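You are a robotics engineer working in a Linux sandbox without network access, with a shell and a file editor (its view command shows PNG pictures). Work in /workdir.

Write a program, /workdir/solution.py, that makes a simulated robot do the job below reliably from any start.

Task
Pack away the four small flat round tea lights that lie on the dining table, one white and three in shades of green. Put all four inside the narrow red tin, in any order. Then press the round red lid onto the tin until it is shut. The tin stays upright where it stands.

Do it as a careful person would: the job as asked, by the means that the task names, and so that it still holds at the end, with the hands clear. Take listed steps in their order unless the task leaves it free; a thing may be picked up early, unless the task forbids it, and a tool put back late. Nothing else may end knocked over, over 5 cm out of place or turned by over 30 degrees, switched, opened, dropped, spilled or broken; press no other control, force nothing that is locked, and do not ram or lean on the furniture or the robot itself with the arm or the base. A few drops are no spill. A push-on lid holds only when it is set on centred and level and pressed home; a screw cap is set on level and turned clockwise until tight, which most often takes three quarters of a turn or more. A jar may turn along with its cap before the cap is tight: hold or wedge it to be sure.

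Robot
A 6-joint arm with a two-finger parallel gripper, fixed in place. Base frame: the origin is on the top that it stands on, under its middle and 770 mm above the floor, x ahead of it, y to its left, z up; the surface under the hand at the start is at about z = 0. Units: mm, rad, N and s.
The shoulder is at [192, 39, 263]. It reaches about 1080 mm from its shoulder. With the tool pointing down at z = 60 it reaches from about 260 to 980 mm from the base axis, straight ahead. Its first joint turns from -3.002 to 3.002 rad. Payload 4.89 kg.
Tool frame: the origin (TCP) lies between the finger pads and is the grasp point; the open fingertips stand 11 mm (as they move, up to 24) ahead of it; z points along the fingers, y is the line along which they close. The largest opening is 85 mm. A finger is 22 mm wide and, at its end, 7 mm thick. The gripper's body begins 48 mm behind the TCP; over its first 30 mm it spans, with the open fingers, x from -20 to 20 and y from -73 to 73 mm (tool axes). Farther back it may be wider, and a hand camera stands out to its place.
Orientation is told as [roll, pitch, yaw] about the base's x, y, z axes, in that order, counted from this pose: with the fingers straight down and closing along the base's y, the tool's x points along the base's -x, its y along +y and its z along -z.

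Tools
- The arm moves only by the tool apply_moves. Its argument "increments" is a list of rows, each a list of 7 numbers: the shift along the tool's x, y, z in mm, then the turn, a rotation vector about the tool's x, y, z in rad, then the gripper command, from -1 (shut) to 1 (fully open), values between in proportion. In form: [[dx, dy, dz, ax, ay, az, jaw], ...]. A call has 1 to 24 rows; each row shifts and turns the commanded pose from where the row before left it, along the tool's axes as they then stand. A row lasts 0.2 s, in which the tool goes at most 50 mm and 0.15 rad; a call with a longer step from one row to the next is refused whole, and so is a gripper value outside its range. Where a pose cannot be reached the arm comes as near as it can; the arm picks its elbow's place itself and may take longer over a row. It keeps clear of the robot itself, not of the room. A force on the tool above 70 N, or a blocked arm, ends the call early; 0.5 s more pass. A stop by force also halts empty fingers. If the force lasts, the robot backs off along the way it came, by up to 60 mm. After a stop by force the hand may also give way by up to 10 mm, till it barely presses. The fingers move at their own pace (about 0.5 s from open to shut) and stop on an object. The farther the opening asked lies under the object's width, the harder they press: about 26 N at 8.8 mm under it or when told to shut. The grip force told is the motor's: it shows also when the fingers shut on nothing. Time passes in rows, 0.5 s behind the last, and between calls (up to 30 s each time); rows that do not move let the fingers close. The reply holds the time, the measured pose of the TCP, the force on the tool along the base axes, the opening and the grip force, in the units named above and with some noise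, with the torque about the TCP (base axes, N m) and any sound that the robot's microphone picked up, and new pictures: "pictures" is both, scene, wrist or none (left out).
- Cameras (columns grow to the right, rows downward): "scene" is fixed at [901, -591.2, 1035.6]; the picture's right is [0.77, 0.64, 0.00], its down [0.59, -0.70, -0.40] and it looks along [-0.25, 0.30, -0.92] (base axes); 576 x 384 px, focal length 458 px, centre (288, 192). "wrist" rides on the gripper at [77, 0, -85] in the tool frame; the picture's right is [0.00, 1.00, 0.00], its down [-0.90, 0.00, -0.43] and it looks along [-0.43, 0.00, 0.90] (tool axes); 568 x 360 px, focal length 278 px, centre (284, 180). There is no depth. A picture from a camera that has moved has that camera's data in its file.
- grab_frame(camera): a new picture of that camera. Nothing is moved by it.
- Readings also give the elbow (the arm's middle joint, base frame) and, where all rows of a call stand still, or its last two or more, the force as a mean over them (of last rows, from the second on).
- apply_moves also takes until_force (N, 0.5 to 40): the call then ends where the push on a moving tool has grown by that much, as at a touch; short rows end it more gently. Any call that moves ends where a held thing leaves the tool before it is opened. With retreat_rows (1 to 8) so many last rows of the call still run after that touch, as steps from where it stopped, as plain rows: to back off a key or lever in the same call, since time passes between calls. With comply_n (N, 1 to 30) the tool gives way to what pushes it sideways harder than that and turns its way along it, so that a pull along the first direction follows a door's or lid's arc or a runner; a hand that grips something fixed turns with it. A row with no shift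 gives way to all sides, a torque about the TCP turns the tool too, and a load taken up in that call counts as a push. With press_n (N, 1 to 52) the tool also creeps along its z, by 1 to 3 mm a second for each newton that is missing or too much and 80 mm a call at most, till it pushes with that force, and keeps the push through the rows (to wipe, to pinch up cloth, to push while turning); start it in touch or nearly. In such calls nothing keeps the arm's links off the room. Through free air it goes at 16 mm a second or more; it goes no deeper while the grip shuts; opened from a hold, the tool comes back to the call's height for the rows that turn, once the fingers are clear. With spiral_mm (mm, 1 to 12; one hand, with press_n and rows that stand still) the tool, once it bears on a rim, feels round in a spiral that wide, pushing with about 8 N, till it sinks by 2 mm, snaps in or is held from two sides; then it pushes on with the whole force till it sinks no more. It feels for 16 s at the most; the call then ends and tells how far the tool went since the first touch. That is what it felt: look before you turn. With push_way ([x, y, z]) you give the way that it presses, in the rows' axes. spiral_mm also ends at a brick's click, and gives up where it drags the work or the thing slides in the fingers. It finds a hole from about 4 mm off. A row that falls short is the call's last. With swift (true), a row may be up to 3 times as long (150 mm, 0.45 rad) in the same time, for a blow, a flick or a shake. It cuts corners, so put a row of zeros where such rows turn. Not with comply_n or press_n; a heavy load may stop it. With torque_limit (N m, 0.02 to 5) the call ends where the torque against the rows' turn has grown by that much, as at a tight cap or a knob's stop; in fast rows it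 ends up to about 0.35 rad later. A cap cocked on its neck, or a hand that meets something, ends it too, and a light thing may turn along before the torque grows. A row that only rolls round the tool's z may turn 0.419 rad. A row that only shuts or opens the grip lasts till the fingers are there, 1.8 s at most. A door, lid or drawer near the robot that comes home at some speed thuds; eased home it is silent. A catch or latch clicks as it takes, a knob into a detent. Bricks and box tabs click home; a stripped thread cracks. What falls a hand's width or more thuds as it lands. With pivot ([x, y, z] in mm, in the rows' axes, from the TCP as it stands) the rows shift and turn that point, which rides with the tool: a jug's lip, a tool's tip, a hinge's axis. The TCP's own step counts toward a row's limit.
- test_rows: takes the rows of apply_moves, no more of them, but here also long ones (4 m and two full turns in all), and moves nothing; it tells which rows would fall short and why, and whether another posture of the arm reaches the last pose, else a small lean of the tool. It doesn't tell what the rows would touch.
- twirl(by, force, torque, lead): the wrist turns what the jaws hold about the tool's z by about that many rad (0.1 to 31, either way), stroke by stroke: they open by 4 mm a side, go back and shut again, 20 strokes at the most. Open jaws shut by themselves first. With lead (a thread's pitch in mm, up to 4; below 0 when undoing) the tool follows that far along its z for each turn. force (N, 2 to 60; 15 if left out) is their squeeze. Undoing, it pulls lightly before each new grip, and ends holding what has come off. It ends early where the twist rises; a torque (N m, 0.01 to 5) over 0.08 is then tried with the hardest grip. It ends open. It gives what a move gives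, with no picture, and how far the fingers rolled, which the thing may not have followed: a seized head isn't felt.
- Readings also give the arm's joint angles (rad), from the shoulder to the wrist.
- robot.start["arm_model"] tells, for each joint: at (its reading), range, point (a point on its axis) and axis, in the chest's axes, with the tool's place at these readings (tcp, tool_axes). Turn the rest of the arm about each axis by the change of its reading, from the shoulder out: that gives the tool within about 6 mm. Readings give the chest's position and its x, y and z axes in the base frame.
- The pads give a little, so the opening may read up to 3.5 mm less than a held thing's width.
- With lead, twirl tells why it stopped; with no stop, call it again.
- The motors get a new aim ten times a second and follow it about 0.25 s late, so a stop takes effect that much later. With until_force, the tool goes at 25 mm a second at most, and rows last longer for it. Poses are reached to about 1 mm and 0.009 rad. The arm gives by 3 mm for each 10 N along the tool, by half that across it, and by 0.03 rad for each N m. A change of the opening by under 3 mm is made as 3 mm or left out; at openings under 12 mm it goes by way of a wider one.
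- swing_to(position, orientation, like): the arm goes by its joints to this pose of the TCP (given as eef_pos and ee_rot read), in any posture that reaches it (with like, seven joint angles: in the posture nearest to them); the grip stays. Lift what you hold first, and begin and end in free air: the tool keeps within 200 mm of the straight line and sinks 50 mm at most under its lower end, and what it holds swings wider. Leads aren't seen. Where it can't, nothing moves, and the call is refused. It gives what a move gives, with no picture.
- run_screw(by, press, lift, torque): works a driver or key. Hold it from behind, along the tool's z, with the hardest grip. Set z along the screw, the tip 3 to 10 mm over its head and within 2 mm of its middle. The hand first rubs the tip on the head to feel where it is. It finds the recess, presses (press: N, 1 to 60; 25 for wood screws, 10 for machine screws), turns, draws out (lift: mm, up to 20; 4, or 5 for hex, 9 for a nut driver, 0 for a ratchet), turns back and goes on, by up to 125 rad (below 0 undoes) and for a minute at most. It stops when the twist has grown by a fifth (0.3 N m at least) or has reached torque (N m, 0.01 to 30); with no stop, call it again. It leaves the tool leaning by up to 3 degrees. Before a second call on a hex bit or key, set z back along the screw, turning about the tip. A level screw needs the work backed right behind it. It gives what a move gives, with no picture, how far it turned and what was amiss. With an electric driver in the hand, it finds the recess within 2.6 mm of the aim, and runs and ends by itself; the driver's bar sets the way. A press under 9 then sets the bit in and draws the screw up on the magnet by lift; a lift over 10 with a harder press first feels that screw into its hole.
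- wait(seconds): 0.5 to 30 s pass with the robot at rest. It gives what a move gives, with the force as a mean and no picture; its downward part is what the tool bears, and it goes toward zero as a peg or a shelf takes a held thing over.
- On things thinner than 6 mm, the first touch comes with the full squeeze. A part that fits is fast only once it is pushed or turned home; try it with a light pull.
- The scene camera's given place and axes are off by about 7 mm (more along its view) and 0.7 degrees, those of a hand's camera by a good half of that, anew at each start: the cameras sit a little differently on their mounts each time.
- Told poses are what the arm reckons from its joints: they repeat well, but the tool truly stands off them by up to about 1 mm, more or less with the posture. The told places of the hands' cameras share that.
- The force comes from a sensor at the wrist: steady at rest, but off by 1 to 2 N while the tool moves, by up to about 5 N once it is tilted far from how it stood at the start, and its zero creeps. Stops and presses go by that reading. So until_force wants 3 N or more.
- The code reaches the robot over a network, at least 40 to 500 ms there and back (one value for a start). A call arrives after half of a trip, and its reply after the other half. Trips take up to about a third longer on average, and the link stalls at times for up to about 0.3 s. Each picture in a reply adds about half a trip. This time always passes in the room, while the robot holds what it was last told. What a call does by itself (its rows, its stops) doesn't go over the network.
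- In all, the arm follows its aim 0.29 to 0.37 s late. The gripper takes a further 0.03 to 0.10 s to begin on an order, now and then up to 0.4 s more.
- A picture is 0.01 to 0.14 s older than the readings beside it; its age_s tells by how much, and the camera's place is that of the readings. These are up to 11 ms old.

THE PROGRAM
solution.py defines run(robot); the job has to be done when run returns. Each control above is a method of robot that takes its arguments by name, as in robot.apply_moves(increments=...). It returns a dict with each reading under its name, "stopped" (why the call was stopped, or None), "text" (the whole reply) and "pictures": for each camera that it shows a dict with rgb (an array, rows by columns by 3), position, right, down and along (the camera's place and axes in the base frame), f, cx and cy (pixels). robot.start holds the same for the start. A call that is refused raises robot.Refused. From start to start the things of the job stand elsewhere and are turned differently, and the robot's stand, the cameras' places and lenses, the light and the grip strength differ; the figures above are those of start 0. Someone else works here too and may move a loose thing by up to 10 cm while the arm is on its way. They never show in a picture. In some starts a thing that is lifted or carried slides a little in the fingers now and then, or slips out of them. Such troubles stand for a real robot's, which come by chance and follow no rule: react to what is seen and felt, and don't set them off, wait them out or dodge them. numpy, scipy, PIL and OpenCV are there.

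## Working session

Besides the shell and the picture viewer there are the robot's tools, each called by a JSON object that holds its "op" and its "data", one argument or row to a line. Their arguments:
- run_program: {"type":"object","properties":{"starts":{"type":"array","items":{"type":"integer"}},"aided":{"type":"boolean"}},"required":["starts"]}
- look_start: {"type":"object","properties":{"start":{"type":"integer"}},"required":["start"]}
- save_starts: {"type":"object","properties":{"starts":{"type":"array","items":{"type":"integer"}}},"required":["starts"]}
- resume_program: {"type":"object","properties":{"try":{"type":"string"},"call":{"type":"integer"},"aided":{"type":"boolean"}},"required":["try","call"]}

Start 0 reads:
time_s: 0.0
eef_pos: [314.1, -387.3, 428.0]
ee_rot: [-0.005, 0.004, -0.003]
contact_force: [0.0, 0.0, 0.0]
ft_torque: [0.0, 0.0, 0.0]
grip_width: 85.1
grasp_force: 0.0
joint angles: [-1.281, -0.115, 0.0, 1.724, 1.614, 1.576, -1.278]
elbow: [53.1, 49.0, 685.2]
chest position: [0.1, 0.0, 263.2]
chest axes: [[1.0, 0.0002, 0.0], [-0.0002, 1.0, 0.0], [0.0, 0.0, 1.0]]
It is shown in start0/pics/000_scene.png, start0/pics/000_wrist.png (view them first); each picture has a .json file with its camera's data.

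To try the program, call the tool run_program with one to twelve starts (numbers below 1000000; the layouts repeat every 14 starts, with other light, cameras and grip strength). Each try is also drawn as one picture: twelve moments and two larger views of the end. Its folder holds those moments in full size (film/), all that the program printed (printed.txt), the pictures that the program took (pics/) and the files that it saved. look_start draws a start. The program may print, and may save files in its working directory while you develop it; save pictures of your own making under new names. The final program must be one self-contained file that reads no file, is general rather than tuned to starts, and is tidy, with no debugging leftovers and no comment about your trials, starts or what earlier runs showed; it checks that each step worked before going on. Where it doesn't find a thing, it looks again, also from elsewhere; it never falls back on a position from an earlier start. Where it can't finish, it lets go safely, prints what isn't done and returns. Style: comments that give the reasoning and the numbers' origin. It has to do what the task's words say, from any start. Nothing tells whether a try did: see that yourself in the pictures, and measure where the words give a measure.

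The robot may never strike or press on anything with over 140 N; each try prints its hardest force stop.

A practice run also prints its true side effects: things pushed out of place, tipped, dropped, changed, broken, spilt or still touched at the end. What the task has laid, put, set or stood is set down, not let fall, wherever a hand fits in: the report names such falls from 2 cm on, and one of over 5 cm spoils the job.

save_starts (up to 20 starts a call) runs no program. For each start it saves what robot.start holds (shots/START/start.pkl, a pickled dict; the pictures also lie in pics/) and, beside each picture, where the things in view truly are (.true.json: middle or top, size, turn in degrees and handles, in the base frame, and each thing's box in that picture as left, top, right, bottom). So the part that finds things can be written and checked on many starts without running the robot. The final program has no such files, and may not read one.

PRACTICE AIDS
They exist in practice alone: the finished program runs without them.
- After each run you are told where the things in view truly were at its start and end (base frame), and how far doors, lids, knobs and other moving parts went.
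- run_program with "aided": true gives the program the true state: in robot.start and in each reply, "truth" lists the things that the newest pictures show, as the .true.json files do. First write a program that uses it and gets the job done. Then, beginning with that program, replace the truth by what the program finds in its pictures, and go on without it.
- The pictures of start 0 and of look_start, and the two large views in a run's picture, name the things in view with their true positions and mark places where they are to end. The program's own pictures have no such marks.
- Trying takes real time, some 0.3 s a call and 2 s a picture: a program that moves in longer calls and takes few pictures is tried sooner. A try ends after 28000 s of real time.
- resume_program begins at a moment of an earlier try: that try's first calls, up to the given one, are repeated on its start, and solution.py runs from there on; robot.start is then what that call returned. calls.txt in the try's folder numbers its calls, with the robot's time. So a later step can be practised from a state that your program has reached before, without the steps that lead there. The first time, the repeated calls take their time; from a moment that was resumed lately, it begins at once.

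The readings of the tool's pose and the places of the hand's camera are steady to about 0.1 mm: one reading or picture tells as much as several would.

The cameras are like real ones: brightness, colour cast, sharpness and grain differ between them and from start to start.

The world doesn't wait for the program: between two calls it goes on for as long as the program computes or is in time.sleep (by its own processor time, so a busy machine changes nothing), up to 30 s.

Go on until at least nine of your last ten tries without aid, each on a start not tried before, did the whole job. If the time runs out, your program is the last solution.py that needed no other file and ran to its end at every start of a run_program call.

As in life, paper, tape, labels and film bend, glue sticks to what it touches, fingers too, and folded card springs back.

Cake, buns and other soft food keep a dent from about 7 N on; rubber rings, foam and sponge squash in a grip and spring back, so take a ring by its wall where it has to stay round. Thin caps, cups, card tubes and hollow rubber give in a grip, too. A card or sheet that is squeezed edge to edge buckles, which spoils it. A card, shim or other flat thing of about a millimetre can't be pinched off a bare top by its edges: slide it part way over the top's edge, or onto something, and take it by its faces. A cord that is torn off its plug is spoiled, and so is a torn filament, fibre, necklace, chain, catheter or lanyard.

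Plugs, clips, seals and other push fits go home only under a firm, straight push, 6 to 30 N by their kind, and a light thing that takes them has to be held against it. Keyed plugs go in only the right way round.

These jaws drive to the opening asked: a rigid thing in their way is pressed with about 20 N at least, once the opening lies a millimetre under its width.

```bash
cd /workdir; ls -laR . | head -50; cat start0/pics/*.json; nproc; python3 -c "import cv2, scipy, numpy; print(cv2.__version__, scipy.__version__, numpy.__version__)"
```

```text
.:
total 16
drwxr-xr-x  4 agent agent 4096 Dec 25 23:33 .
drwxr-xr-x 22 root  root  4096 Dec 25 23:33 ..
drwxr-xr-x  2 agent agent 4096 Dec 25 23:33 pics
drwxr-xr-x  3 agent agent 4096 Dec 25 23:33 start0

./pics:
total 8
drwxr-xr-x 2 agent agent 4096 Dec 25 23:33 .
drwxr-xr-x 4 agent agent 4096 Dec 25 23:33 ..

./start0:
total 12
drwxr-xr-x 3 agent agent 4096 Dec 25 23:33 .
drwxr-xr-x 4 agent agent 4096 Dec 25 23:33 ..
drwxr-xr-x 2 agent agent 4096 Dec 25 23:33 pics

./start0/pics:
total 612
drwxr-xr-x 2 agent agent   4096 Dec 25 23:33 .
drwxr-xr-x 3 agent agent   4096 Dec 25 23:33 ..
-rw-r--r-- 1 agent agent    194 Jan  1  1970 000_scene.json
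-rw-r--r-- 1 agent agent 316037 Jan  1  1970 000_scene.png
-rw-r--r-- 1 agent agent    194 Jan  1  1970 000_wrist.json
-rw-r--r-- 1 agent agent 290580 Jan  1  1970 000_wrist.png
{"position": [901.0, -591.2, 1035.6], "right": [0.7654, 0.6435, 0.0], "down": [0.591, -0.703, -0.3956], "along": [-0.2546, 0.3028, -0.9184], "f": 458.1, "cx": 288.0, "cy": 192.0, "age_s": 0.108}{"position": [237.3, -386.1, 512.6], "right": [0.0017, 1.0, -0.0045], "down": [0.9038, 0.0003, 0.4279], "along": [0.4279, -0.0049, -0.9038], "f": 277.8, "cx": 284.0, "cy": 180.0, "age_s": 0.089}2
4.12.0 1.16.1 2.3.5
```

View /workdir/start0/pics/000_scene.png

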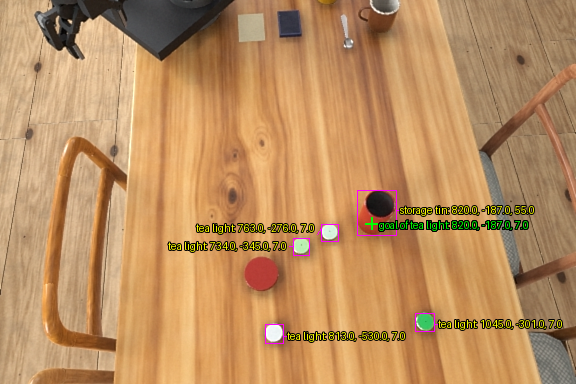

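View /workdir/start0/pics/000_wrist.png

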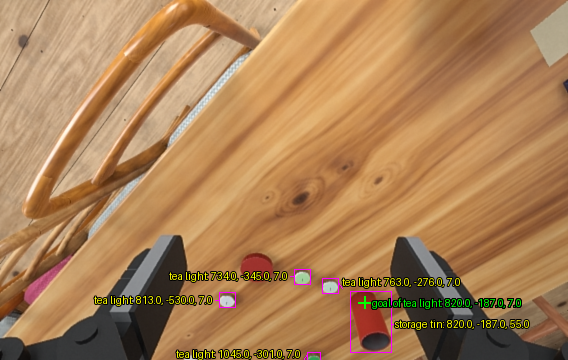

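{"op": "save_starts", "data": {
  "starts": [0,1,2,3,4,5,6,7,8,9,10,11,12,13,14,15,16,17,18,19]
}}

```text
shots/0: start.pkl, pics/000_scene.true.json, pics/000_wrist.true.json
shots/1: start.pkl, pics/000_scene.true.json, pics/000_wrist.true.json
shots/2: start.pkl, pics/000_scene.true.json, pics/000_wrist.true.json
shots/3: start.pkl, pics/000_scene.true.json, pics/000_wrist.true.json
shots/4: start.pkl, pics/000_scene.true.json, pics/000_wrist.true.json
shots/5: start.pkl, pics/000_scene.true.json, pics/000_wrist.true.json
shots/6: start.pkl, pics/000_scene.true.json, pics/000_wrist.true.json
shots/7: start.pkl, pics/000_scene.true.json, pics/000_wrist.true.json
shots/8: start.pkl, pics/000_scene.true.json, pics/000_wrist.true.json
shots/9: start.pkl, pics/000_scene.true.json, pics/000_wrist.true.json
shots/10: start.pkl, pics/000_scene.true.json, pics/000_wrist.true.json
shots/11: start.pkl, pics/000_scene.true.json, pics/000_wrist.true.json
shots/12: start.pkl, pics/000_scene.true.json, pics/000_wrist.true.json
shots/13: start.pkl, pics/000_scene.true.json, pics/000_wrist.true.json
shots/14: start.pkl, pics/000_scene.true.json, pics/000_wrist.true.json
shots/15: start.pkl, pics/000_scene.true.json, pics/000_wrist.true.json
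shots/16: start.pkl, pics/000_scene.true.json, pics/000_wrist.true.json
shots/17: start.pkl, pics/000_scene.true.json, pics/000_wrist.true.json
shots/18: start.pkl, pics/000_scene.true.json, pics/000_wrist.true.json
shots/19: start.pkl, pics/000_scene.true.json, pics/000_wrist.true.json
```

```bash
cd /workdir; ls shots/0 shots/0/pics; cat shots/0/pics/000_scene.true.json; echo; python3 -c "
import pickle,pprint
d=pickle.load(open('shots/0/start.pkl','rb'))
for k,v in d.items():
    if k=='pictures':
        for c,p in v.items(): print(c,{a:(b.shape if hasattr(b,'shape') and a=='rgb' else b) for a,b in p.items()})
    else: print(k, v)
"
```

```text
shots/0:
pics
start.pkl

shots/0/pics:
000_scene.json
000_scene.png
000_scene.true.json
000_wrist.json
000_wrist.png
000_wrist.true.json
{"time_s": 0.0, "things": [{"name": "tea light", "centre": [1045.0, -301.0, 7.0], "size": [38.0, 38.0, 14.0], "yaw": 15.0, "tilt": 0, "foot_top_z": [0.0, 14.0], "box": [415, 313, 434, 331]}, {"name": "storage tin", "centre": [820.0, -187.0, 55.0], "size": [68.0, 68.0, 110.0], "yaw": 104.0, "tilt": 0, "foot_top_z": [0.0, 110.0], "box": [357, 190, 396, 235]}, {"name": "tea light", "centre": [763.0, -276.0, 7.0], "size": [38.0, 38.0, 14.0], "yaw": 157.0, "tilt": 0, "foot_top_z": [0.0, 14.0], "box": [321, 224, 338, 241]}, {"name": "tea light", "centre": [734.0, -345.0, 7.0], "size": [38.0, 38.0, 14.0], "yaw": 91.0, "tilt": 0, "foot_top_z": [0.0, 14.0], "box": [293, 238, 309, 255]}, {"name": "tea light", "centre": [813.0, -530.0, 7.0], "size": [38.0, 38.0, 14.0], "yaw": -135.0, "tilt": 0, "foot_top_z": [0.0, 14.0], "box": [265, 324, 283, 343]}]}
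stopped None
text time_s: 0.0
eef_pos: [314.1, -387.3, 428.0]
ee_rot: [-0.005, 0.004, -0.003]
contact_force: [0.0, 0.0, 0.0]
ft_torque: [0.0, 0.0, 0.0]
grip_width: 85.1
grasp_force: 0.0
joint angles: [-1.281, -0.115, 0.0, 1.724, 1.614, 1.576, -1.278]
elbow: [53.1, 49.0, 685.2]
chest position: [0.1, 0.0, 263.2]
chest axes: [[1.0, 0.0002, 0.0], [-0.0002, 1.0, 0.0], [0.0, 0.0, 1.0]]
time_s 0.0
eef_pos [314.1, -387.3, 428.0]
ee_rot [-0.005, 0.004, -0.003]
contact_force [0.0, 0.0, 0.0]
ft_torque [0.0, 0.0, 0.0]
grip_width 85.1
grasp_force 0.0
joint angles [-1.281, -0.115, 0.0, 1.724, 1.614, 1.576, -1.278]
elbow [53.1, 49.0, 685.2]
chest position [0.1, 0.0, 263.2]
chest axes [[1.0, 0.0002, 0.0], [-0.0002, 1.0, 0.0], [0.0, 0.0, 1.0]]
scene {'position': array([ 901. , -591.2, 1035.6]), 'right': array([0.7654, 0.6435, 0.    ]), 'down': array([ 0.591 , -0.703 , -0.3956]), 'along': array([-0.2546,  0.3028, -0.9184]), 'f': 458.1, 'cx': 288.0, 'cy': 192.0, 'age_s': 0.108, 'rgb': (384, 576, 3)}
wrist {'position': array([ 237.3, -386.1,  512.6]), 'right': array([ 0.0017,  1.    , -0.0045]), 'down': array([9.038e-01, 3.000e-04, 4.279e-01]), 'along': array([ 0.4279, -0.0049, -0.9038]), 'f': 277.8, 'cx': 284.0, 'cy': 180.0, 'age_s': 0.089, 'rgb': (360, 568, 3)}
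arm_model {'at': [-1.28125, -0.11449, 0.0, 1.72508, 1.61391, 1.57533, -1.27828], 'range': [[-2.96706, 2.96706], [-1.65806, 1.95477], [0.0, 0.0], [0.03491, 2.86234], [-1.15192, 4.76475], [-2.96706, 2.96706], [-3.05433, 3.05433]], 'point': [[60.0, 0.0, 0.0], [192.3, 39.4, 0.0], [192.3, 39.4, 0.0], [52.8, 48.6, 422.3], [164.7, -326.8, 406.7], [286.4, -290.6, 406.7], [314.6, -386.8, 307.0]], 'axis': [[0.0, 0.0, 1.0], [0.9584, 0.2855, 0.0], [0.0, 0.0, 0.0], [0.9584, 0.2855, 0.0], [-0.9584, -0.2855, 0.0], [-0.2855, 0.9584, -0.0033], [-0.0033, -0.0044, -1.0]], 'slides': [False, False, False, False, False, False, False], 'tcp': [314.1, -387.5, 164.9], 'tool_axes': [[-1.0, 0.0029, 0.0033], [0.0029, 1.0, -0.0044], [-0.0033, -0.0044, -1.0]]}
```

```bash
cd /workdir; python3 -c "
import pickle,json,numpy as np,cv2
ims=[];ws=[]
for s in range(20):
    d=pickle.load(open(f'shots/{s}/start.pkl','rb'))
    t=json.load(open(f'shots/{s}/pics/000_scene.true.json'))
    p=d['pictures']['scene']
    print(s,d['eef_pos'],d['ee_rot'],p['position'],p['along'],p['f'],p['rgb'].shape,d['pictures']['wrist']['f'],d['pictures']['wrist']['rgb'].shape)
    print('   ',t)
    ims.append(p['rgb']);ws.append(d['pictures']['wrist']['rgb'])
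import os
os.makedirs('my',exist_ok=True)
for n,l in (('sc',ims),('wr',ws)):
  for k in range(0,20,6):
    a=l[k:k+6]
    a=[cv2.resize(x,(576,384)) for x in a]
    while len(a)<6:a.append(np.zeros_like(a[0]))
    m=np.vstack([np.hstack(a[0:3]),np.hstack(a[3:6])])
    cv2.imwrite(f'my/{n}{k}.png',m[:,:,::-1])
" | cut -c1-900
```

```text
0 [314.1, -387.3, 428.0] [-0.005, 0.004, -0.003] [ 901.  -591.2 1035.6] [-0.2546  0.3028 -0.9184] 458.1 (384, 576, 3) 277.8 (360, 568, 3)
    {'time_s': 0.0, 'things': [{'name': 'tea light', 'centre': [1045.0, -301.0, 7.0], 'size': [38.0, 38.0, 14.0], 'yaw': 15.0, 'tilt': 0, 'foot_top_z': [0.0, 14.0], 'box': [415, 313, 434, 331]}, {'name': 'storage tin', 'centre': [820.0, -187.0, 55.0], 'size': [68.0, 68.0, 110.0], 'yaw': 104.0, 'tilt': 0, 'foot_top_z': [0.0, 110.0], 'box': [357, 190, 396, 235]}, {'name': 'tea light', 'centre': [763.0, -276.0, 7.0], 'size': [38.0, 38.0, 14.0], 'yaw': 157.0, 'tilt': 0, 'foot_top_z': [0.0, 14.0], 'box': [321, 224, 338, 241]}, {'name': 'tea light', 'centre': [734.0, -345.0, 7.0], 'size': [38.0, 38.0, 14.0], 'yaw': 91.0, 'tilt': 0, 'foot_top_z': [0.0, 14.0], 'box': [293, 238, 309, 255]}, {'name': 'tea light', 'centre': [813.0, -530.0, 7.0], 'size': [38.0, 38.0, 14.0], 'yaw': -135.0, 'tilt': 0, 'foot_top_z': [0.0, 14.0], 'box': [265, 324, 283, 343]}]}
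1 [574.8, -234.0, 399.3] [0.0, 0.0, 0.0] [ 601.2  -80.  1078.2] [ 0.1751  0.3688 -0.9129] 527.5 (384, 576, 3) 277.8 (360, 568, 3)
    {'time_s': 0.0, 'things': [{'name': 'tea light', 'centre': [1015.0, 390.0, 7.0], 'size': [38.0, 38.0, 14.0], 'yaw': 141.0, 'tilt': 0, 'foot_top_z': [0.0, 14.0], 'box': [354, 134, 372, 151]}, {'name': 'storage tin', 'centre': [836.0, 339.0, 55.0], 'size': [68.0, 68.0, 110.0], 'yaw': -90.0, 'tilt': 0, 'foot_top_z': [0.0, 110.0], 'box': [286, 156, 320, 208]}, {'name': 'tea light', 'centre': [712.0, 430.0, 7.0], 'size': [38.0, 38.0, 14.0], 'yaw': 117.0, 'tilt': 0, 'foot_top_z': [0.0, 14.0], 'box': [224, 171, 242, 189]}, {'name': 'tea light', 'centre': [845.0, 452.0, 7.0], 'size': [38.0, 38.0, 14.0], 'yaw': 111.0, 'tilt': 0, 'foot_top_z': [0.0, 14.0], 'box': [275, 140, 292, 158]}, {'name': 'tea light', 'centre': [950.0, 200.0, 7.0], 'size': [38.0, 38.0, 14.0], 'yaw': -90.0, 'tilt': 0, 'foot_top_z': [0.0, 14.0], 'box': [370, 216, 389, 235]}]}
2 [29.7, 559.6, 412.9] [0.002, 0.0, 0.0] [ 326.9  622.8 1061.9] [-0.1341 -0.0509 -0.9897] 527.5 (384, 576, 3) 277.8 (360, 568, 3)
    {'time_s': 0.0, 'things': [{'name': 'tea light', 'centre': [100.0, 573.0, 7.0], 'size': [38.0, 38.0, 14.0], 'yaw': -166.0, 'tilt': 0, 'foot_top_z': [0.0, 14.0], 'box': [300, 136, 318, 155]}, {'name': 'storage tin', 'centre': [179.0, 698.0, 55.0], 'size': [68.0, 68.0, 110.0], 'yaw': 162.0, 'tilt': 0, 'foot_top_z': [0.0, 110.0], 'box': [336, 178, 378, 219]}, {'name': 'tea light', 'centre': [291.0, 913.0, 7.0], 'size': [38.0, 38.0, 14.0], 'yaw': -44.0, 'tilt': 0, 'foot_top_z': [0.0, 14.0], 'box': [427, 283, 447, 303]}, {'name': 'tea light', 'centre': [298.0, 814.0, 7.0], 'size': [38.0, 38.0, 14.0], 'yaw': 134.0, 'tilt': 0, 'foot_top_z': [0.0, 14.0], 'box': [378, 269, 398, 288]},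 {'name': 'tea light', 'centre': [389.0, 672.0, 7.0], 'size': [38.0, 38.0, 14.0], 'yaw': -45.0, 'tilt': 0, 'foot_top_z': [0.0, 14.0], 'box': [296, 287, 315, 306]}]}
3 [-108.6, 469.2, 341.3] [0.0, 0.0, 0.0] [ 115.7  782.3 1034.1] [ 0.0321 -0.2207 -0.9748] 469.5 (384, 576, 3) 277.8 (360, 568, 3)
    {'time_s': 0.0, 'things': [{'name': 'tea light', 'centre': [128.0, 854.0, 7.0], 'size': [38.0, 38.0, 14.0], 'yaw': -78.0, 'tilt': 0, 'foot_top_z': [0.0, 14.0], 'box': [272, 320, 290, 339]}, {'name': 'storage tin', 'centre': [189.0, 689.0, 55.0], 'size': [68.0, 68.0, 110.0], 'yaw': -139.0, 'tilt': 0, 'foot_top_z': [0.0, 110.0], 'box': [243, 226, 278, 264]}, {'name': 'tea light', 'centre': [214.0, 807.0, 7.0], 'size': [38.0, 38.0, 14.0], 'yaw': 163.0, 'tilt': 0, 'foot_top_z': [0.0, 14.0], 'box': [234, 293, 253, 311]}, {'name': 'tea light', 'centre': [353.0, 884.0, 7.0], 'size': [38.0, 38.0, 14.0], 'yaw': 150.0, 'tilt': 0, 'foot_top_z': [0.0, 14.0], 'box': [163, 321, 182, 340]}, {'name': 'tea light', 'centre': [389.0, 672.0, 7.0], 'size': [38.0, 38.0, 14.0], 'yaw': -45.0, 'tilt': 0, 'foot_top_z': [0.0, 14.0], 'box': [165, 220, 183, 238]}]}
4 [345.8, -505.8, 354.1] [0.0, 0.0, 0.0] [ 568.3 -323.7 1099.3] [ 0.1232 -0.0198 -0.9922] 394.1 (384, 576, 3) 277.8 (360, 568, 3)
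    {'time_s': 0.0, 'things': [{'name': 'tea light', 'centre': [758.0, -35.0, 7.0], 'size': [38.0, 38.0, 14.0], 'yaw': -145.0, 'tilt': 0, 'foot_top_z': [0.0, 14.0], 'box': [169, 184, 184, 198]}, {'name': 'storage tin', 'centre': [796.0, -331.0, 55.0], 'size': [68.0, 68.0, 110.0], 'yaw': -118.0, 'tilt': 0, 'foot_top_z': [0.0, 110.0], 'box': [264, 141, 290, 174]}, {'name': 'tea light', 'centre': [1000.0, -239.0, 7.0], 'size': [38.0, 38.0, 14.0], 'yaw': -46.0, 'tilt': 0, 'foot_top_z': [0.0, 14.0], 'box': [229, 92, 243, 106]}, {'name': 'tea light', 'centre': [979.0, -418.0, 7.0], 'size': [38.0, 38.0, 14.0], 'yaw': 159.0, 'tilt': 0, 'foot_top_z': [0.0, 14.0], 'box': [292, 89, 305, 103]}, {'name': 'tea light', 'centre': [743.0, -459.0, 7.0], 'size': [38.0, 38.0, 14.0], 'yaw': -135.0, 'tilt': 0, 'foot_top_z': [0.0, 14.0], 'box': [319, 166, 333, 180]}]}
5 [439.8, -332.7, 332.8] [0.0, 0.0, 0.0] [  78.4 -565.7 1019.2] [ 0.2454 -0.0027 -0.9694] 496.0 (384, 576, 3) 277.8 (360, 568, 3)
    {'time_s': 0.0, 'things': [{'name': 'tea light', 'centre': [297.0, -512.0, 7.0], 'size': [38.0, 38.0, 14.0], 'yaw': -81.0, 'tilt': 0, 'foot_top_z': [0.0, 14.0], 'box': [254, 200, 272, 219]}, {'name': 'storage tin', 'centre': [435.0, -500.0, 55.0], 'size': [68.0, 68.0, 110.0], 'yaw': -143.0, 'tilt': 0, 'foot_top_z': [0.0, 110.0], 'box': [237, 113, 274, 163]}, {'name': 'tea light', 'centre': [512.0, -632.0, 7.0], 'size': [38.0, 38.0, 14.0], 'yaw': 55.0, 'tilt': 0, 'foot_top_z': [0.0, 14.0], 'box': [310, 104, 327, 122]}, {'name': 'tea light', 'centre': [402.0, -879.0, 7.0], 'size': [38.0, 38.0, 14.0], 'yaw': -153.0, 'tilt': 0, 'foot_top_z': [0.0, 14.0], 'box': [426, 151, 445, 169]}, {'name': 'tea light', 'centre': [200.0, -750.0, 7.0], 'size': [38.0, 38.0, 14.0], 'yaw': 180.0, 'tilt': 0, 'foot_top_z':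 [0.0, 14.0], 'box': [370, 245, 390, 265]}]}
6 [243.8, 444.1, 356.4] [0.0, 0.0, 0.0] [ 365.7  526.8 1030.2] [ 0.3528 -0.2863 -0.8908] 527.5 (384, 576, 3) 277.8 (360, 568, 3)
    {'time_s': 0.0, 'things': [{'name': 'tea light', 'centre': [886.0, 423.0, 7.0], 'size': [38.0, 38.0, 14.0], 'yaw': 19.0, 'tilt': 0, 'foot_top_z': [0.0, 14.0], 'box': [163, 203, 182, 221]}, {'name': 'storage tin', 'centre': [751.0, 399.0, 55.0], 'size': [68.0, 68.0, 110.0], 'yaw': -151.0, 'tilt': 0, 'foot_top_z': [0.0, 110.0], 'box': [194, 216, 235, 268]}, {'name': 'tea light', 'centre': [826.0, 514.0, 7.0], 'size': [38.0, 38.0, 14.0], 'yaw': 49.0, 'tilt': 0, 'foot_top_z': [0.0, 14.0], 'box': [142, 248, 162, 268]}, {'name': 'tea light', 'centre': [951.0, 408.0, 7.0], 'size': [38.0, 38.0, 14.0], 'yaw': -78.0, 'tilt': 0, 'foot_top_z': [0.0, 14.0], 'box': [153, 178, 171, 196]}, {'name': 'tea light', 'centre': [850.0, 200.0, 7.0], 'size': [38.0, 38.0, 14.0], 'yaw': -90.0, 'tilt': 0, 'foot_top_z': [0.0, 14.0], 'box': [257, 158, 274, 175]}]}
7 [267.1, 471.7, 384.2] [0.0, 0.0, 0.002] [  62.2  591.6 1002. ] [ 0.2361 -0.007  -0.9717] 527.5 (384, 576, 3) 277.8 (360, 568, 3)
    {'time_s': 0.0, 'things': [{'name': 'tea light', 'centre': [186.0, 581.0, 7.0], 'size': [38.0, 38.0, 14.0], 'yaw': 101.0, 'tilt': 0, 'foot_top_z': [0.0, 14.0], 'box': [284, 236, 304, 256]}, {'name': 'storage tin', 'centre': [205.0, 764.0, 55.0], 'size': [68.0, 68.0, 110.0], 'yaw': 81.0, 'tilt': 0, 'foot_top_z': [0.0, 110.0], 'box': [168, 211, 216, 257]}, {'name': 'tea light', 'centre': [214.0, 903.0, 7.0], 'size': [38.0, 38.0, 14.0], 'yaw': -95.0, 'tilt': 0, 'foot_top_z': [0.0, 14.0], 'box': [114, 226, 136, 246]}, {'name': 'tea light', 'centre': [374.0, 813.0, 7.0], 'size': [38.0, 38.0, 14.0], 'yaw': -9.0, 'tilt': 0, 'foot_top_z': [0.0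, 14.0], 'box': [164, 145, 184, 165]}, {'name': 'tea light', 'centre': [389.0, 672.0, 7.0], 'size': [38.0, 38.0, 14.0], 'yaw': -45.0, 'tilt': 0, 'foot_top_z': [0.0, 14.0], 'box': [235, 136, 255, 156]}, {'name': 'storage tin lid', 'centre': [311.0, 566.0
8 [458.6, -206.9, 428.2] [-0.002, 0.0, 0.0] [ 706.5  123.9 1181. ] [ 0.0191 -0.0248 -0.9995] 444.6 (384, 576, 3) 277.8 (360, 568, 3)
    {'time_s': 0.0, 'things': [{'name': 'tea light', 'centre': [830.0, 461.0, 7.0], 'size': [38.0, 38.0, 14.0], 'yaw': 32.0, 'tilt': 0, 'foot_top_z': [0.0, 14.0], 'box': [139, 146, 155, 161]}, {'name': 'storage tin', 'centre': [906.0, 226.0, 55.0], 'size': [68.0, 68.0, 110.0], 'yaw': 85.0, 'tilt': 0, 'foot_top_z': [0.0, 110.0], 'box': [219, 103, 250, 138]}, {'name': 'tea light', 'centre': [1092.0, 207.0, 7.0], 'size': [38.0, 38.0, 14.0], 'yaw': -5.0, 'tilt': 0, 'foot_top_z': [0.0, 14.0], 'box': [236, 46, 251, 62]}, {'name': 'tea light', 'centre': [1028.0, 228.0, 7.0], 'size': [38.0, 38.0, 14.0], 'yaw': -122.0, 'tilt': 0, 'foot_top_z': [0.0, 14.0], 'box': [229, 70, 243, 86]}, {'name': 'tea light', 'centre': [1050.0, 150.0, 7.0], 'size': [38.0, 38.0, 14.0], 'yaw': -90.0, 'tilt': 0, 'foot_top_z': [0.0, 14.0], 'box': [258, 62, 273, 78]}]}
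9 [434.0, 225.7, 387.5] [0.0, 0.0, 0.0] [ 750.7  385.6 1036.7] [-0.0701 -0.106  -0.9919] 475.8 (384, 576, 3) 277.8 (360, 568, 3)
    {'time_s': 0.0, 'things': [{'name': 'tea light', 'centre': [758.0, 470.0, 7.0], 'size': [38.0, 38.0, 14.0], 'yaw': 157.0, 'tilt': 0, 'foot_top_z': [0.0, 14.0], 'box': [295, 279, 312, 297]}, {'name': 'storage tin', 'centre': [818.0, 312.0, 55.0], 'size': [68.0, 68.0, 110.0], 'yaw': 112.0, 'tilt': 0, 'foot_top_z': [0.0, 110.0], 'box': [219, 222, 256, 257]}, {'name': 'tea light', 'centre': [969.0, 456.0, 7.0], 'size': [38.0, 38.0, 14.0], 'yaw': -35.0, 'tilt': 0, 'foot_top_z': [0.0, 14.0], 'box': [208, 328, 226, 347]}, {'name': 'tea light', 'centre': [847.0, 394.0, 7.0], 'size': [38.0, 38.0, 14.0], 'yaw': -156.0, 'tilt': 0, 'foot_top_z': [0.0, 14.0], 'box': [241, 272, 259, 290]}, {'name': 'tea light', 'centre': [1000.0, 200.0, 7.0], 'size': [38.0, 38.0, 14.0], 'yaw': -90.0, 'tilt': 0, 'foot_top_z': [0.0, 14.0], 'box': [133, 235, 152, 253]}]}
10 [480.3, 73.0, 406.1] [0.0, 0.0, 0.0] [ 599.6 -270.8 1044.2] [ 0.0352  0.16   -0.9865] 524.9 (384, 576, 3) 277.8 (360, 568, 3)
    {'time_s': 0.0, 'things': [{'name': 'tea light', 'centre': [897.0, -295.0, 7.0], 'size': [38.0, 38.0, 14.0], 'yaw': -63.0, 'tilt': 0, 'foot_top_z': [0.0, 14.0], 'box': [427, 252, 448, 271]}, {'name': 'storage tin', 'centre': [621.0, -49.0, 55.0], 'size': [68.0, 68.0, 110.0], 'yaw': -135.0, 'tilt': 0, 'foot_top_z': [0.0, 110.0], 'box': [253, 141, 290, 188]}, {'name': 'tea light', 'centre': [846.0, -332.0, 7.0], 'size': [38.0, 38.0, 14.0], 'yaw': -27.0, 'tilt': 0, 'foot_top_z': [0.0, 14.0], 'box': [406, 276, 427, 296]}, {'name': 'tea light', 'centre': [858.0, -112.0, 7.0], 'size': [38.0, 38.0, 14.0], 'yaw': -69.0, 'tilt': 0, 'foot_top_z': [0.0, 14.0], 'box': [385, 166, 405, 186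]}, {'name': 'tea light', 'centre': [672.0, -389.0, 7.0], 'size': [38.0, 38.0, 14.0], 'yaw': -135.0, 'tilt': 0, 'foot_top_z': [0.0, 14.0], 'box': [326, 325, 346, 346]}]}
11 [233.3, 589.7, 376.1] [0.0, 0.0, 0.0] [ 211.8  833.5 1001. ] [-0.0269 -0.2589 -0.9655] 455.4 (384, 576, 3) 277.8 (360, 568, 3)
    {'time_s': 0.0, 'things': [{'name': 'tea light', 'centre': [85.0, 791.0, 7.0], 'size': [38.0, 38.0, 14.0], 'yaw': 79.0, 'tilt': 0, 'foot_top_z': [0.0, 14.0], 'box': [339, 280, 358, 298]}, {'name': 'storage tin', 'centre': [223.0, 692.0, 55.0], 'size': [68.0, 68.0, 110.0], 'yaw': -174.0, 'tilt': 0, 'foot_top_z': [0.0, 110.0], 'box': [263, 225, 297, 266]}, {'name': 'tea light', 'centre': [311.0, 884.0, 7.0], 'size': [38.0, 38.0, 14.0], 'yaw': 32.0, 'tilt': 0, 'foot_top_z': [0.0, 14.0], 'box': [237, 335, 256, 355]}, {'name': 'tea light', 'centre': [157.0, 584.0, 7.0], 'size': [38.0, 38.0, 14.0], 'yaw': -64.0, 'tilt': 0, 'foot_top_z': [0.0, 14.0], 'box': [297, 191, 313, 209]}, {'name': 'tea light', 'centre': [389.0, 672.0, 7.0], 'size': [38.0, 38.0, 14.0], 'yaw': -45.0, 'tilt': 0, 'foot_top_z': [0.0, 14.0], 'box': [196, 239, 214, 257]}, {'name': 'storage tin lid', 'centre': [311.0, 566.0
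12 [-280.2, -723.6, 431.0] [0.0, 0.0, 0.0] [ 212.9 -352.9 1130.9] [-0.0857 -0.274  -0.9579] 388.8 (384, 576, 3) 277.8 (360, 568, 3)
    {'time_s': 0.0, 'things': [{'name': 'tea light', 'centre': [370.0, -607.0, 7.0], 'size': [38.0, 38.0, 14.0], 'yaw': 19.0, 'tilt': 0, 'foot_top_z': [0.0, 14.0], 'box': [201, 232, 215, 246]}, {'name': 'storage tin', 'centre': [320.0, -514.0, 55.0], 'size': [68.0, 68.0, 110.0], 'yaw': -117.0, 'tilt': 0, 'foot_top_z': [0.0, 110.0], 'box': [214, 248, 245, 278]}, {'name': 'tea light', 'centre': [442.0, -952.0, 7.0], 'size': [38.0, 38.0, 14.0], 'yaw': -97.0, 'tilt': 0, 'foot_top_z': [0.0, 14.0], 'box': [151, 134, 165, 147]}, {'name': 'tea light', 'centre': [368.0, -972.0, 7.0], 'size': [38.0, 38.0, 14.0], 'yaw': 174.0, 'tilt': 0, 'foot_top_z': [0.0, 14.0], 'box': [173, 122, 186, 135]}, {'name': 'tea light', 'centre': [200.0, -850.0, 7.0], 'size': [38.0, 38.0, 14.0], 'yaw': 180.0, 'tilt': 0, 'foot_top_z': [0.0, 14.0], 'box': [236, 142, 248, 155]}]}
13 [213.9, 559.4, 408.1] [0.0, 0.0, 0.0] [ 190.8  697.1 1044.1] [ 0.0483 -0.0353 -0.9982] 527.5 (384, 576, 3) 277.8 (360, 568, 3)
    {'time_s': 0.0, 'things': [{'name': 'tea light', 'centre': [200.0, 596.0, 7.0], 'size': [38.0, 38.0, 14.0], 'yaw': -86.0, 'tilt': 0, 'foot_top_z': [0.0, 14.0], 'box': [315, 178, 335, 198]}, {'name': 'storage tin', 'centre': [219.0, 861.0, 55.0], 'size': [68.0, 68.0, 110.0], 'yaw': 116.0, 'tilt': 0, 'foot_top_z': [0.0, 110.0], 'box': [180, 242, 226, 283]}, {'name': 'tea light', 'centre': [327.0, 851.0, 7.0], 'size': [38.0, 38.0, 14.0], 'yaw': 115.0, 'tilt': 0, 'foot_top_z': [0.0, 14.0], 'box': [170, 201, 191, 221]}, {'name': 'tea light', 'centre': [360.0, 937.0, 7.0], 'size': [38.0, 38.0, 14.0], 'yaw': 111.0, 'tilt': 0, 'foot_top_z': [0.0, 14.0], 'box': [124, 214, 145, 233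]}, {'name': 'tea light', 'centre': [460.0, 742.0, 7.0], 'size': [38.0, 38.0, 14.0], 'yaw': -45.0, 'tilt': 0, 'foot_top_z': [0.0, 14.0], 'box': [177, 114, 197, 134]}, {'name': 'storage tin lid', 'centre': [382.0, 636
14 [439.4, 6.8, 381.1] [0.0, 0.0, 0.0] [ 865.4 -305.7 1436.2] [-0.1412  0.0315 -0.9895] 502.4 (384, 576, 3) 277.8 (360, 568, 3)
    {'time_s': 0.0, 'things': [{'name': 'tea light', 'centre': [1045.0, -301.0, 7.0], 'size': [38.0, 38.0, 14.0], 'yaw': 15.0, 'tilt': 0, 'foot_top_z': [0.0, 14.0], 'box': [303, 324, 316, 339]}, {'name': 'storage tin', 'centre': [820.0, -187.0, 55.0], 'size': [68.0, 68.0, 110.0], 'yaw': 104.0, 'tilt': 0, 'foot_top_z': [0.0, 110.0], 'box': [318, 228, 346, 255]}, {'name': 'tea light', 'centre': [763.0, -276.0, 7.0], 'size': [38.0, 38.0, 14.0], 'yaw': 157.0, 'tilt': 0, 'foot_top_z': [0.0, 14.0], 'box': [288, 224, 302, 237]}, {'name': 'tea light', 'centre': [734.0, -345.0, 7.0], 'size': [38.0, 38.0, 14.0], 'yaw': 91.0, 'tilt': 0, 'foot_top_z': [0.0, 14.0], 'box': [263, 219, 276, 233]}, {'name': 'tea light', 'centre': [813.0, -530.0, 7.0], 'size': [38.0, 38.0, 14.0], 'yaw': -135.0, 'tilt': 0, 'foot_top_z': [0.0, 14.0], 'box': [205, 261, 219, 275]}, {'name': 'lid', 'centre': [297.0, 297.0, 98.
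15 [425.7, 267.4, 336.8] [0.0, -0.004, 0.0] [ 684.7   74.2 1019.6] [ 0.0172  0.2514 -0.9677] 527.5 (384, 576, 3) 277.8 (360, 568, 3)
    {'time_s': 0.0, 'things': [{'name': 'tea light', 'centre': [1015.0, 390.0, 7.0], 'size': [38.0, 38.0, 14.0], 'yaw': 141.0, 'tilt': 0, 'foot_top_z': [0.0, 14.0], 'box': [437, 147, 458, 167]}, {'name': 'storage tin', 'centre': [836.0, 339.0, 55.0], 'size': [68.0, 68.0, 110.0], 'yaw': -90.0, 'tilt': 0, 'foot_top_z': [0.0, 110.0], 'box': [343, 154, 387, 205]}, {'name': 'tea light', 'centre': [712.0, 430.0, 7.0], 'size': [38.0, 38.0, 14.0], 'yaw': 117.0, 'tilt': 0, 'foot_top_z': [0.0, 14.0], 'box': [285, 138, 304, 157]}, {'name': 'tea light', 'centre': [845.0, 452.0, 7.0], 'size': [38.0, 38.0, 14.0], 'yaw': 111.0, 'tilt': 0, 'foot_top_z': [0.0, 14.0], 'box': [350, 123, 369, 143]}, {'name': 'tea light', 'centre': [950.0, 200.0, 7.0], 'size': [38.0, 38.0, 14.0], 'yaw': -90.0, 'tilt': 0, 'foot_top_z': [0.0, 14.0], 'box': [417, 243, 438, 264]}]}
16 [281.0, 564.3, 408.2] [0.0, 0.0, 0.0] [  35.3  696.9 1045.2] [ 0.1846 -0.1579 -0.9701] 527.5 (384, 576, 3) 277.8 (360, 568, 3)
    {'time_s': 0.0, 'things': [{'name': 'tea light', 'centre': [100.0, 573.0, 7.0], 'size': [38.0, 38.0, 14.0], 'yaw': -166.0, 'tilt': 0, 'foot_top_z': [0.0, 14.0], 'box': [307, 238, 326, 258]}, {'name': 'storage tin', 'centre': [179.0, 698.0, 55.0], 'size': [68.0, 68.0, 110.0], 'yaw': 162.0, 'tilt': 0, 'foot_top_z': [0.0, 110.0], 'box': [218, 234, 259, 277]}, {'name': 'tea light', 'centre': [291.0, 913.0, 7.0], 'size': [38.0, 38.0, 14.0], 'yaw': -44.0, 'tilt': 0, 'foot_top_z': [0.0, 14.0], 'box': [109, 276, 130, 297]}, {'name': 'tea light', 'centre': [298.0, 814.0, 7.0], 'size': [38.0, 38.0, 14.0], 'yaw': 134.0, 'tilt': 0, 'foot_top_z': [0.0, 14.0], 'box': [148, 241, 168, 261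]}, {'name': 'tea light', 'centre': [389.0, 672.0, 7.0], 'size': [38.0, 38.0, 14.0], 'yaw': -45.0, 'tilt': 0, 'foot_top_z': [0.0, 14.0], 'box': [177, 162, 197, 181]}, {'name': 'storage tin lid', 'centre': [311.0, 56
17 [498.6, 302.3, 419.8] [0.0, 0.0, 0.0] [ 118.5  766.2 1024.7] [ 0.249  -0.2341 -0.9398] 340.0 (384, 576, 3) 277.8 (360, 568, 3)
    {'time_s': 0.0, 'things': [{'name': 'tea light', 'centre': [128.0, 853.0, 7.0], 'size': [38.0, 38.0, 14.0], 'yaw': -78.0, 'tilt': 0, 'foot_top_z': [0.0, 14.0], 'box': [255, 326, 268, 341]}, {'name': 'storage tin', 'centre': [190.0, 689.0, 55.0], 'size': [68.0, 68.0, 110.0], 'yaw': -139.0, 'tilt': 0, 'foot_top_z': [0.0, 110.0], 'box': [277, 259, 302, 288]}, {'name': 'tea light', 'centre': [214.0, 807.0, 7.0], 'size': [38.0, 38.0, 14.0], 'yaw': 163.0, 'tilt': 0, 'foot_top_z': [0.0, 14.0], 'box': [247, 291, 261, 305]}, {'name': 'tea light', 'centre': [354.0, 884.0, 7.0], 'size': [38.0, 38.0, 14.0], 'yaw': 150.0, 'tilt': 0, 'foot_top_z': [0.0, 14.0], 'box': [196, 274, 210, 287]}, {'name': 'tea light', 'centre': [389.0, 672.0, 7.0], 'size': [38.0, 38.0, 14.0], 'yaw': -45.0, 'tilt': 0, 'foot_top_z': [0.0, 14.0], 'box': [243, 218, 256, 231]}]}
18 [506.3, 131.7, 323.7] [-0.002, 0.0, 0.002] [ 671.2  -42.3 1078.3] [ 0.0264 -0.169  -0.9853] 456.8 (384, 576, 3) 277.8 (360, 568, 3)
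    {'time_s': 0.0, 'things': [{'name': 'tea light', 'centre': [758.0, -35.0, 7.0], 'size': [38.0, 38.0, 14.0], 'yaw': -145.0, 'tilt': 0, 'foot_top_z': [0.0, 14.0], 'box': [248, 261, 265, 278]}, {'name': 'storage tin', 'centre': [796.0, -331.0, 55.0], 'size': [68.0, 68.0, 110.0], 'yaw': -118.0, 'tilt': 0, 'foot_top_z': [0.0, 110.0], 'box': [244, 120, 276, 161]}, {'name': 'tea light', 'centre': [1000.0, -239.0, 7.0], 'size': [38.0, 38.0, 14.0], 'yaw': -46.0, 'tilt': 0, 'foot_top_z': [0.0, 14.0], 'box': [165, 162, 182, 178]}, {'name': 'tea light', 'centre': [979.0, -418.0, 7.0], 'size': [38.0, 38.0, 14.0], 'yaw': 159.0, 'tilt': 0, 'foot_top_z': [0.0, 14.0], 'box': [189, 94, 205, 110]}, {'name': 'tea light', 'centre': [743.0, -459.0, 7.0], 'size': [38.0, 38.0, 14.0], 'yaw': -135.0, 'tilt': 0, 'foot_top_z': [0.0, 14.0], 'box': [285, 93, 300, 109]}, {'name': 'teaspoon', 'centre': [353.0, 297.
19 [457.8, -446.6, 335.6] [0.0, 0.0, 0.0] [ -21.7 -621.8  984.7] [ 0.4097  0.0508 -0.9108] 527.5 (384, 576, 3) 277.8 (360, 568, 3)
    {'time_s': 0.0, 'things': [{'name': 'tea light', 'centre': [297.0, -512.0, 7.0], 'size': [38.0, 38.0, 14.0], 'yaw': -81.0, 'tilt': 0, 'foot_top_z': [0.0, 14.0], 'box': [240, 231, 260, 252]}, {'name': 'storage tin', 'centre': [435.0, -500.0, 55.0], 'size': [68.0, 68.0, 110.0], 'yaw': -143.0, 'tilt': 0, 'foot_top_z': [0.0, 110.0], 'box': [233, 138, 271, 194]}, {'name': 'tea light', 'centre': [512.0, -632.0, 7.0], 'size': [38.0, 38.0, 14.0], 'yaw': 55.0, 'tilt': 0, 'foot_top_z': [0.0, 14.0], 'box': [313, 143, 331, 161]}, {'name': 'tea light', 'centre': [402.0, -879.0, 7.0], 'size': [38.0, 38.0, 14.0], 'yaw': -153.0, 'tilt': 0, 'foot_top_z': [0.0, 14.0], 'box': [429, 204, 450, 224]}, {'name': 'tea light', 'centre': [200.0, -750.0, 7.0], 'size': [38.0, 38.0, 14.0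], 'yaw': 180.0, 'tilt': 0, 'foot_top_z': [0.0, 14.0], 'box': [358, 296, 379, 317]}]}
```

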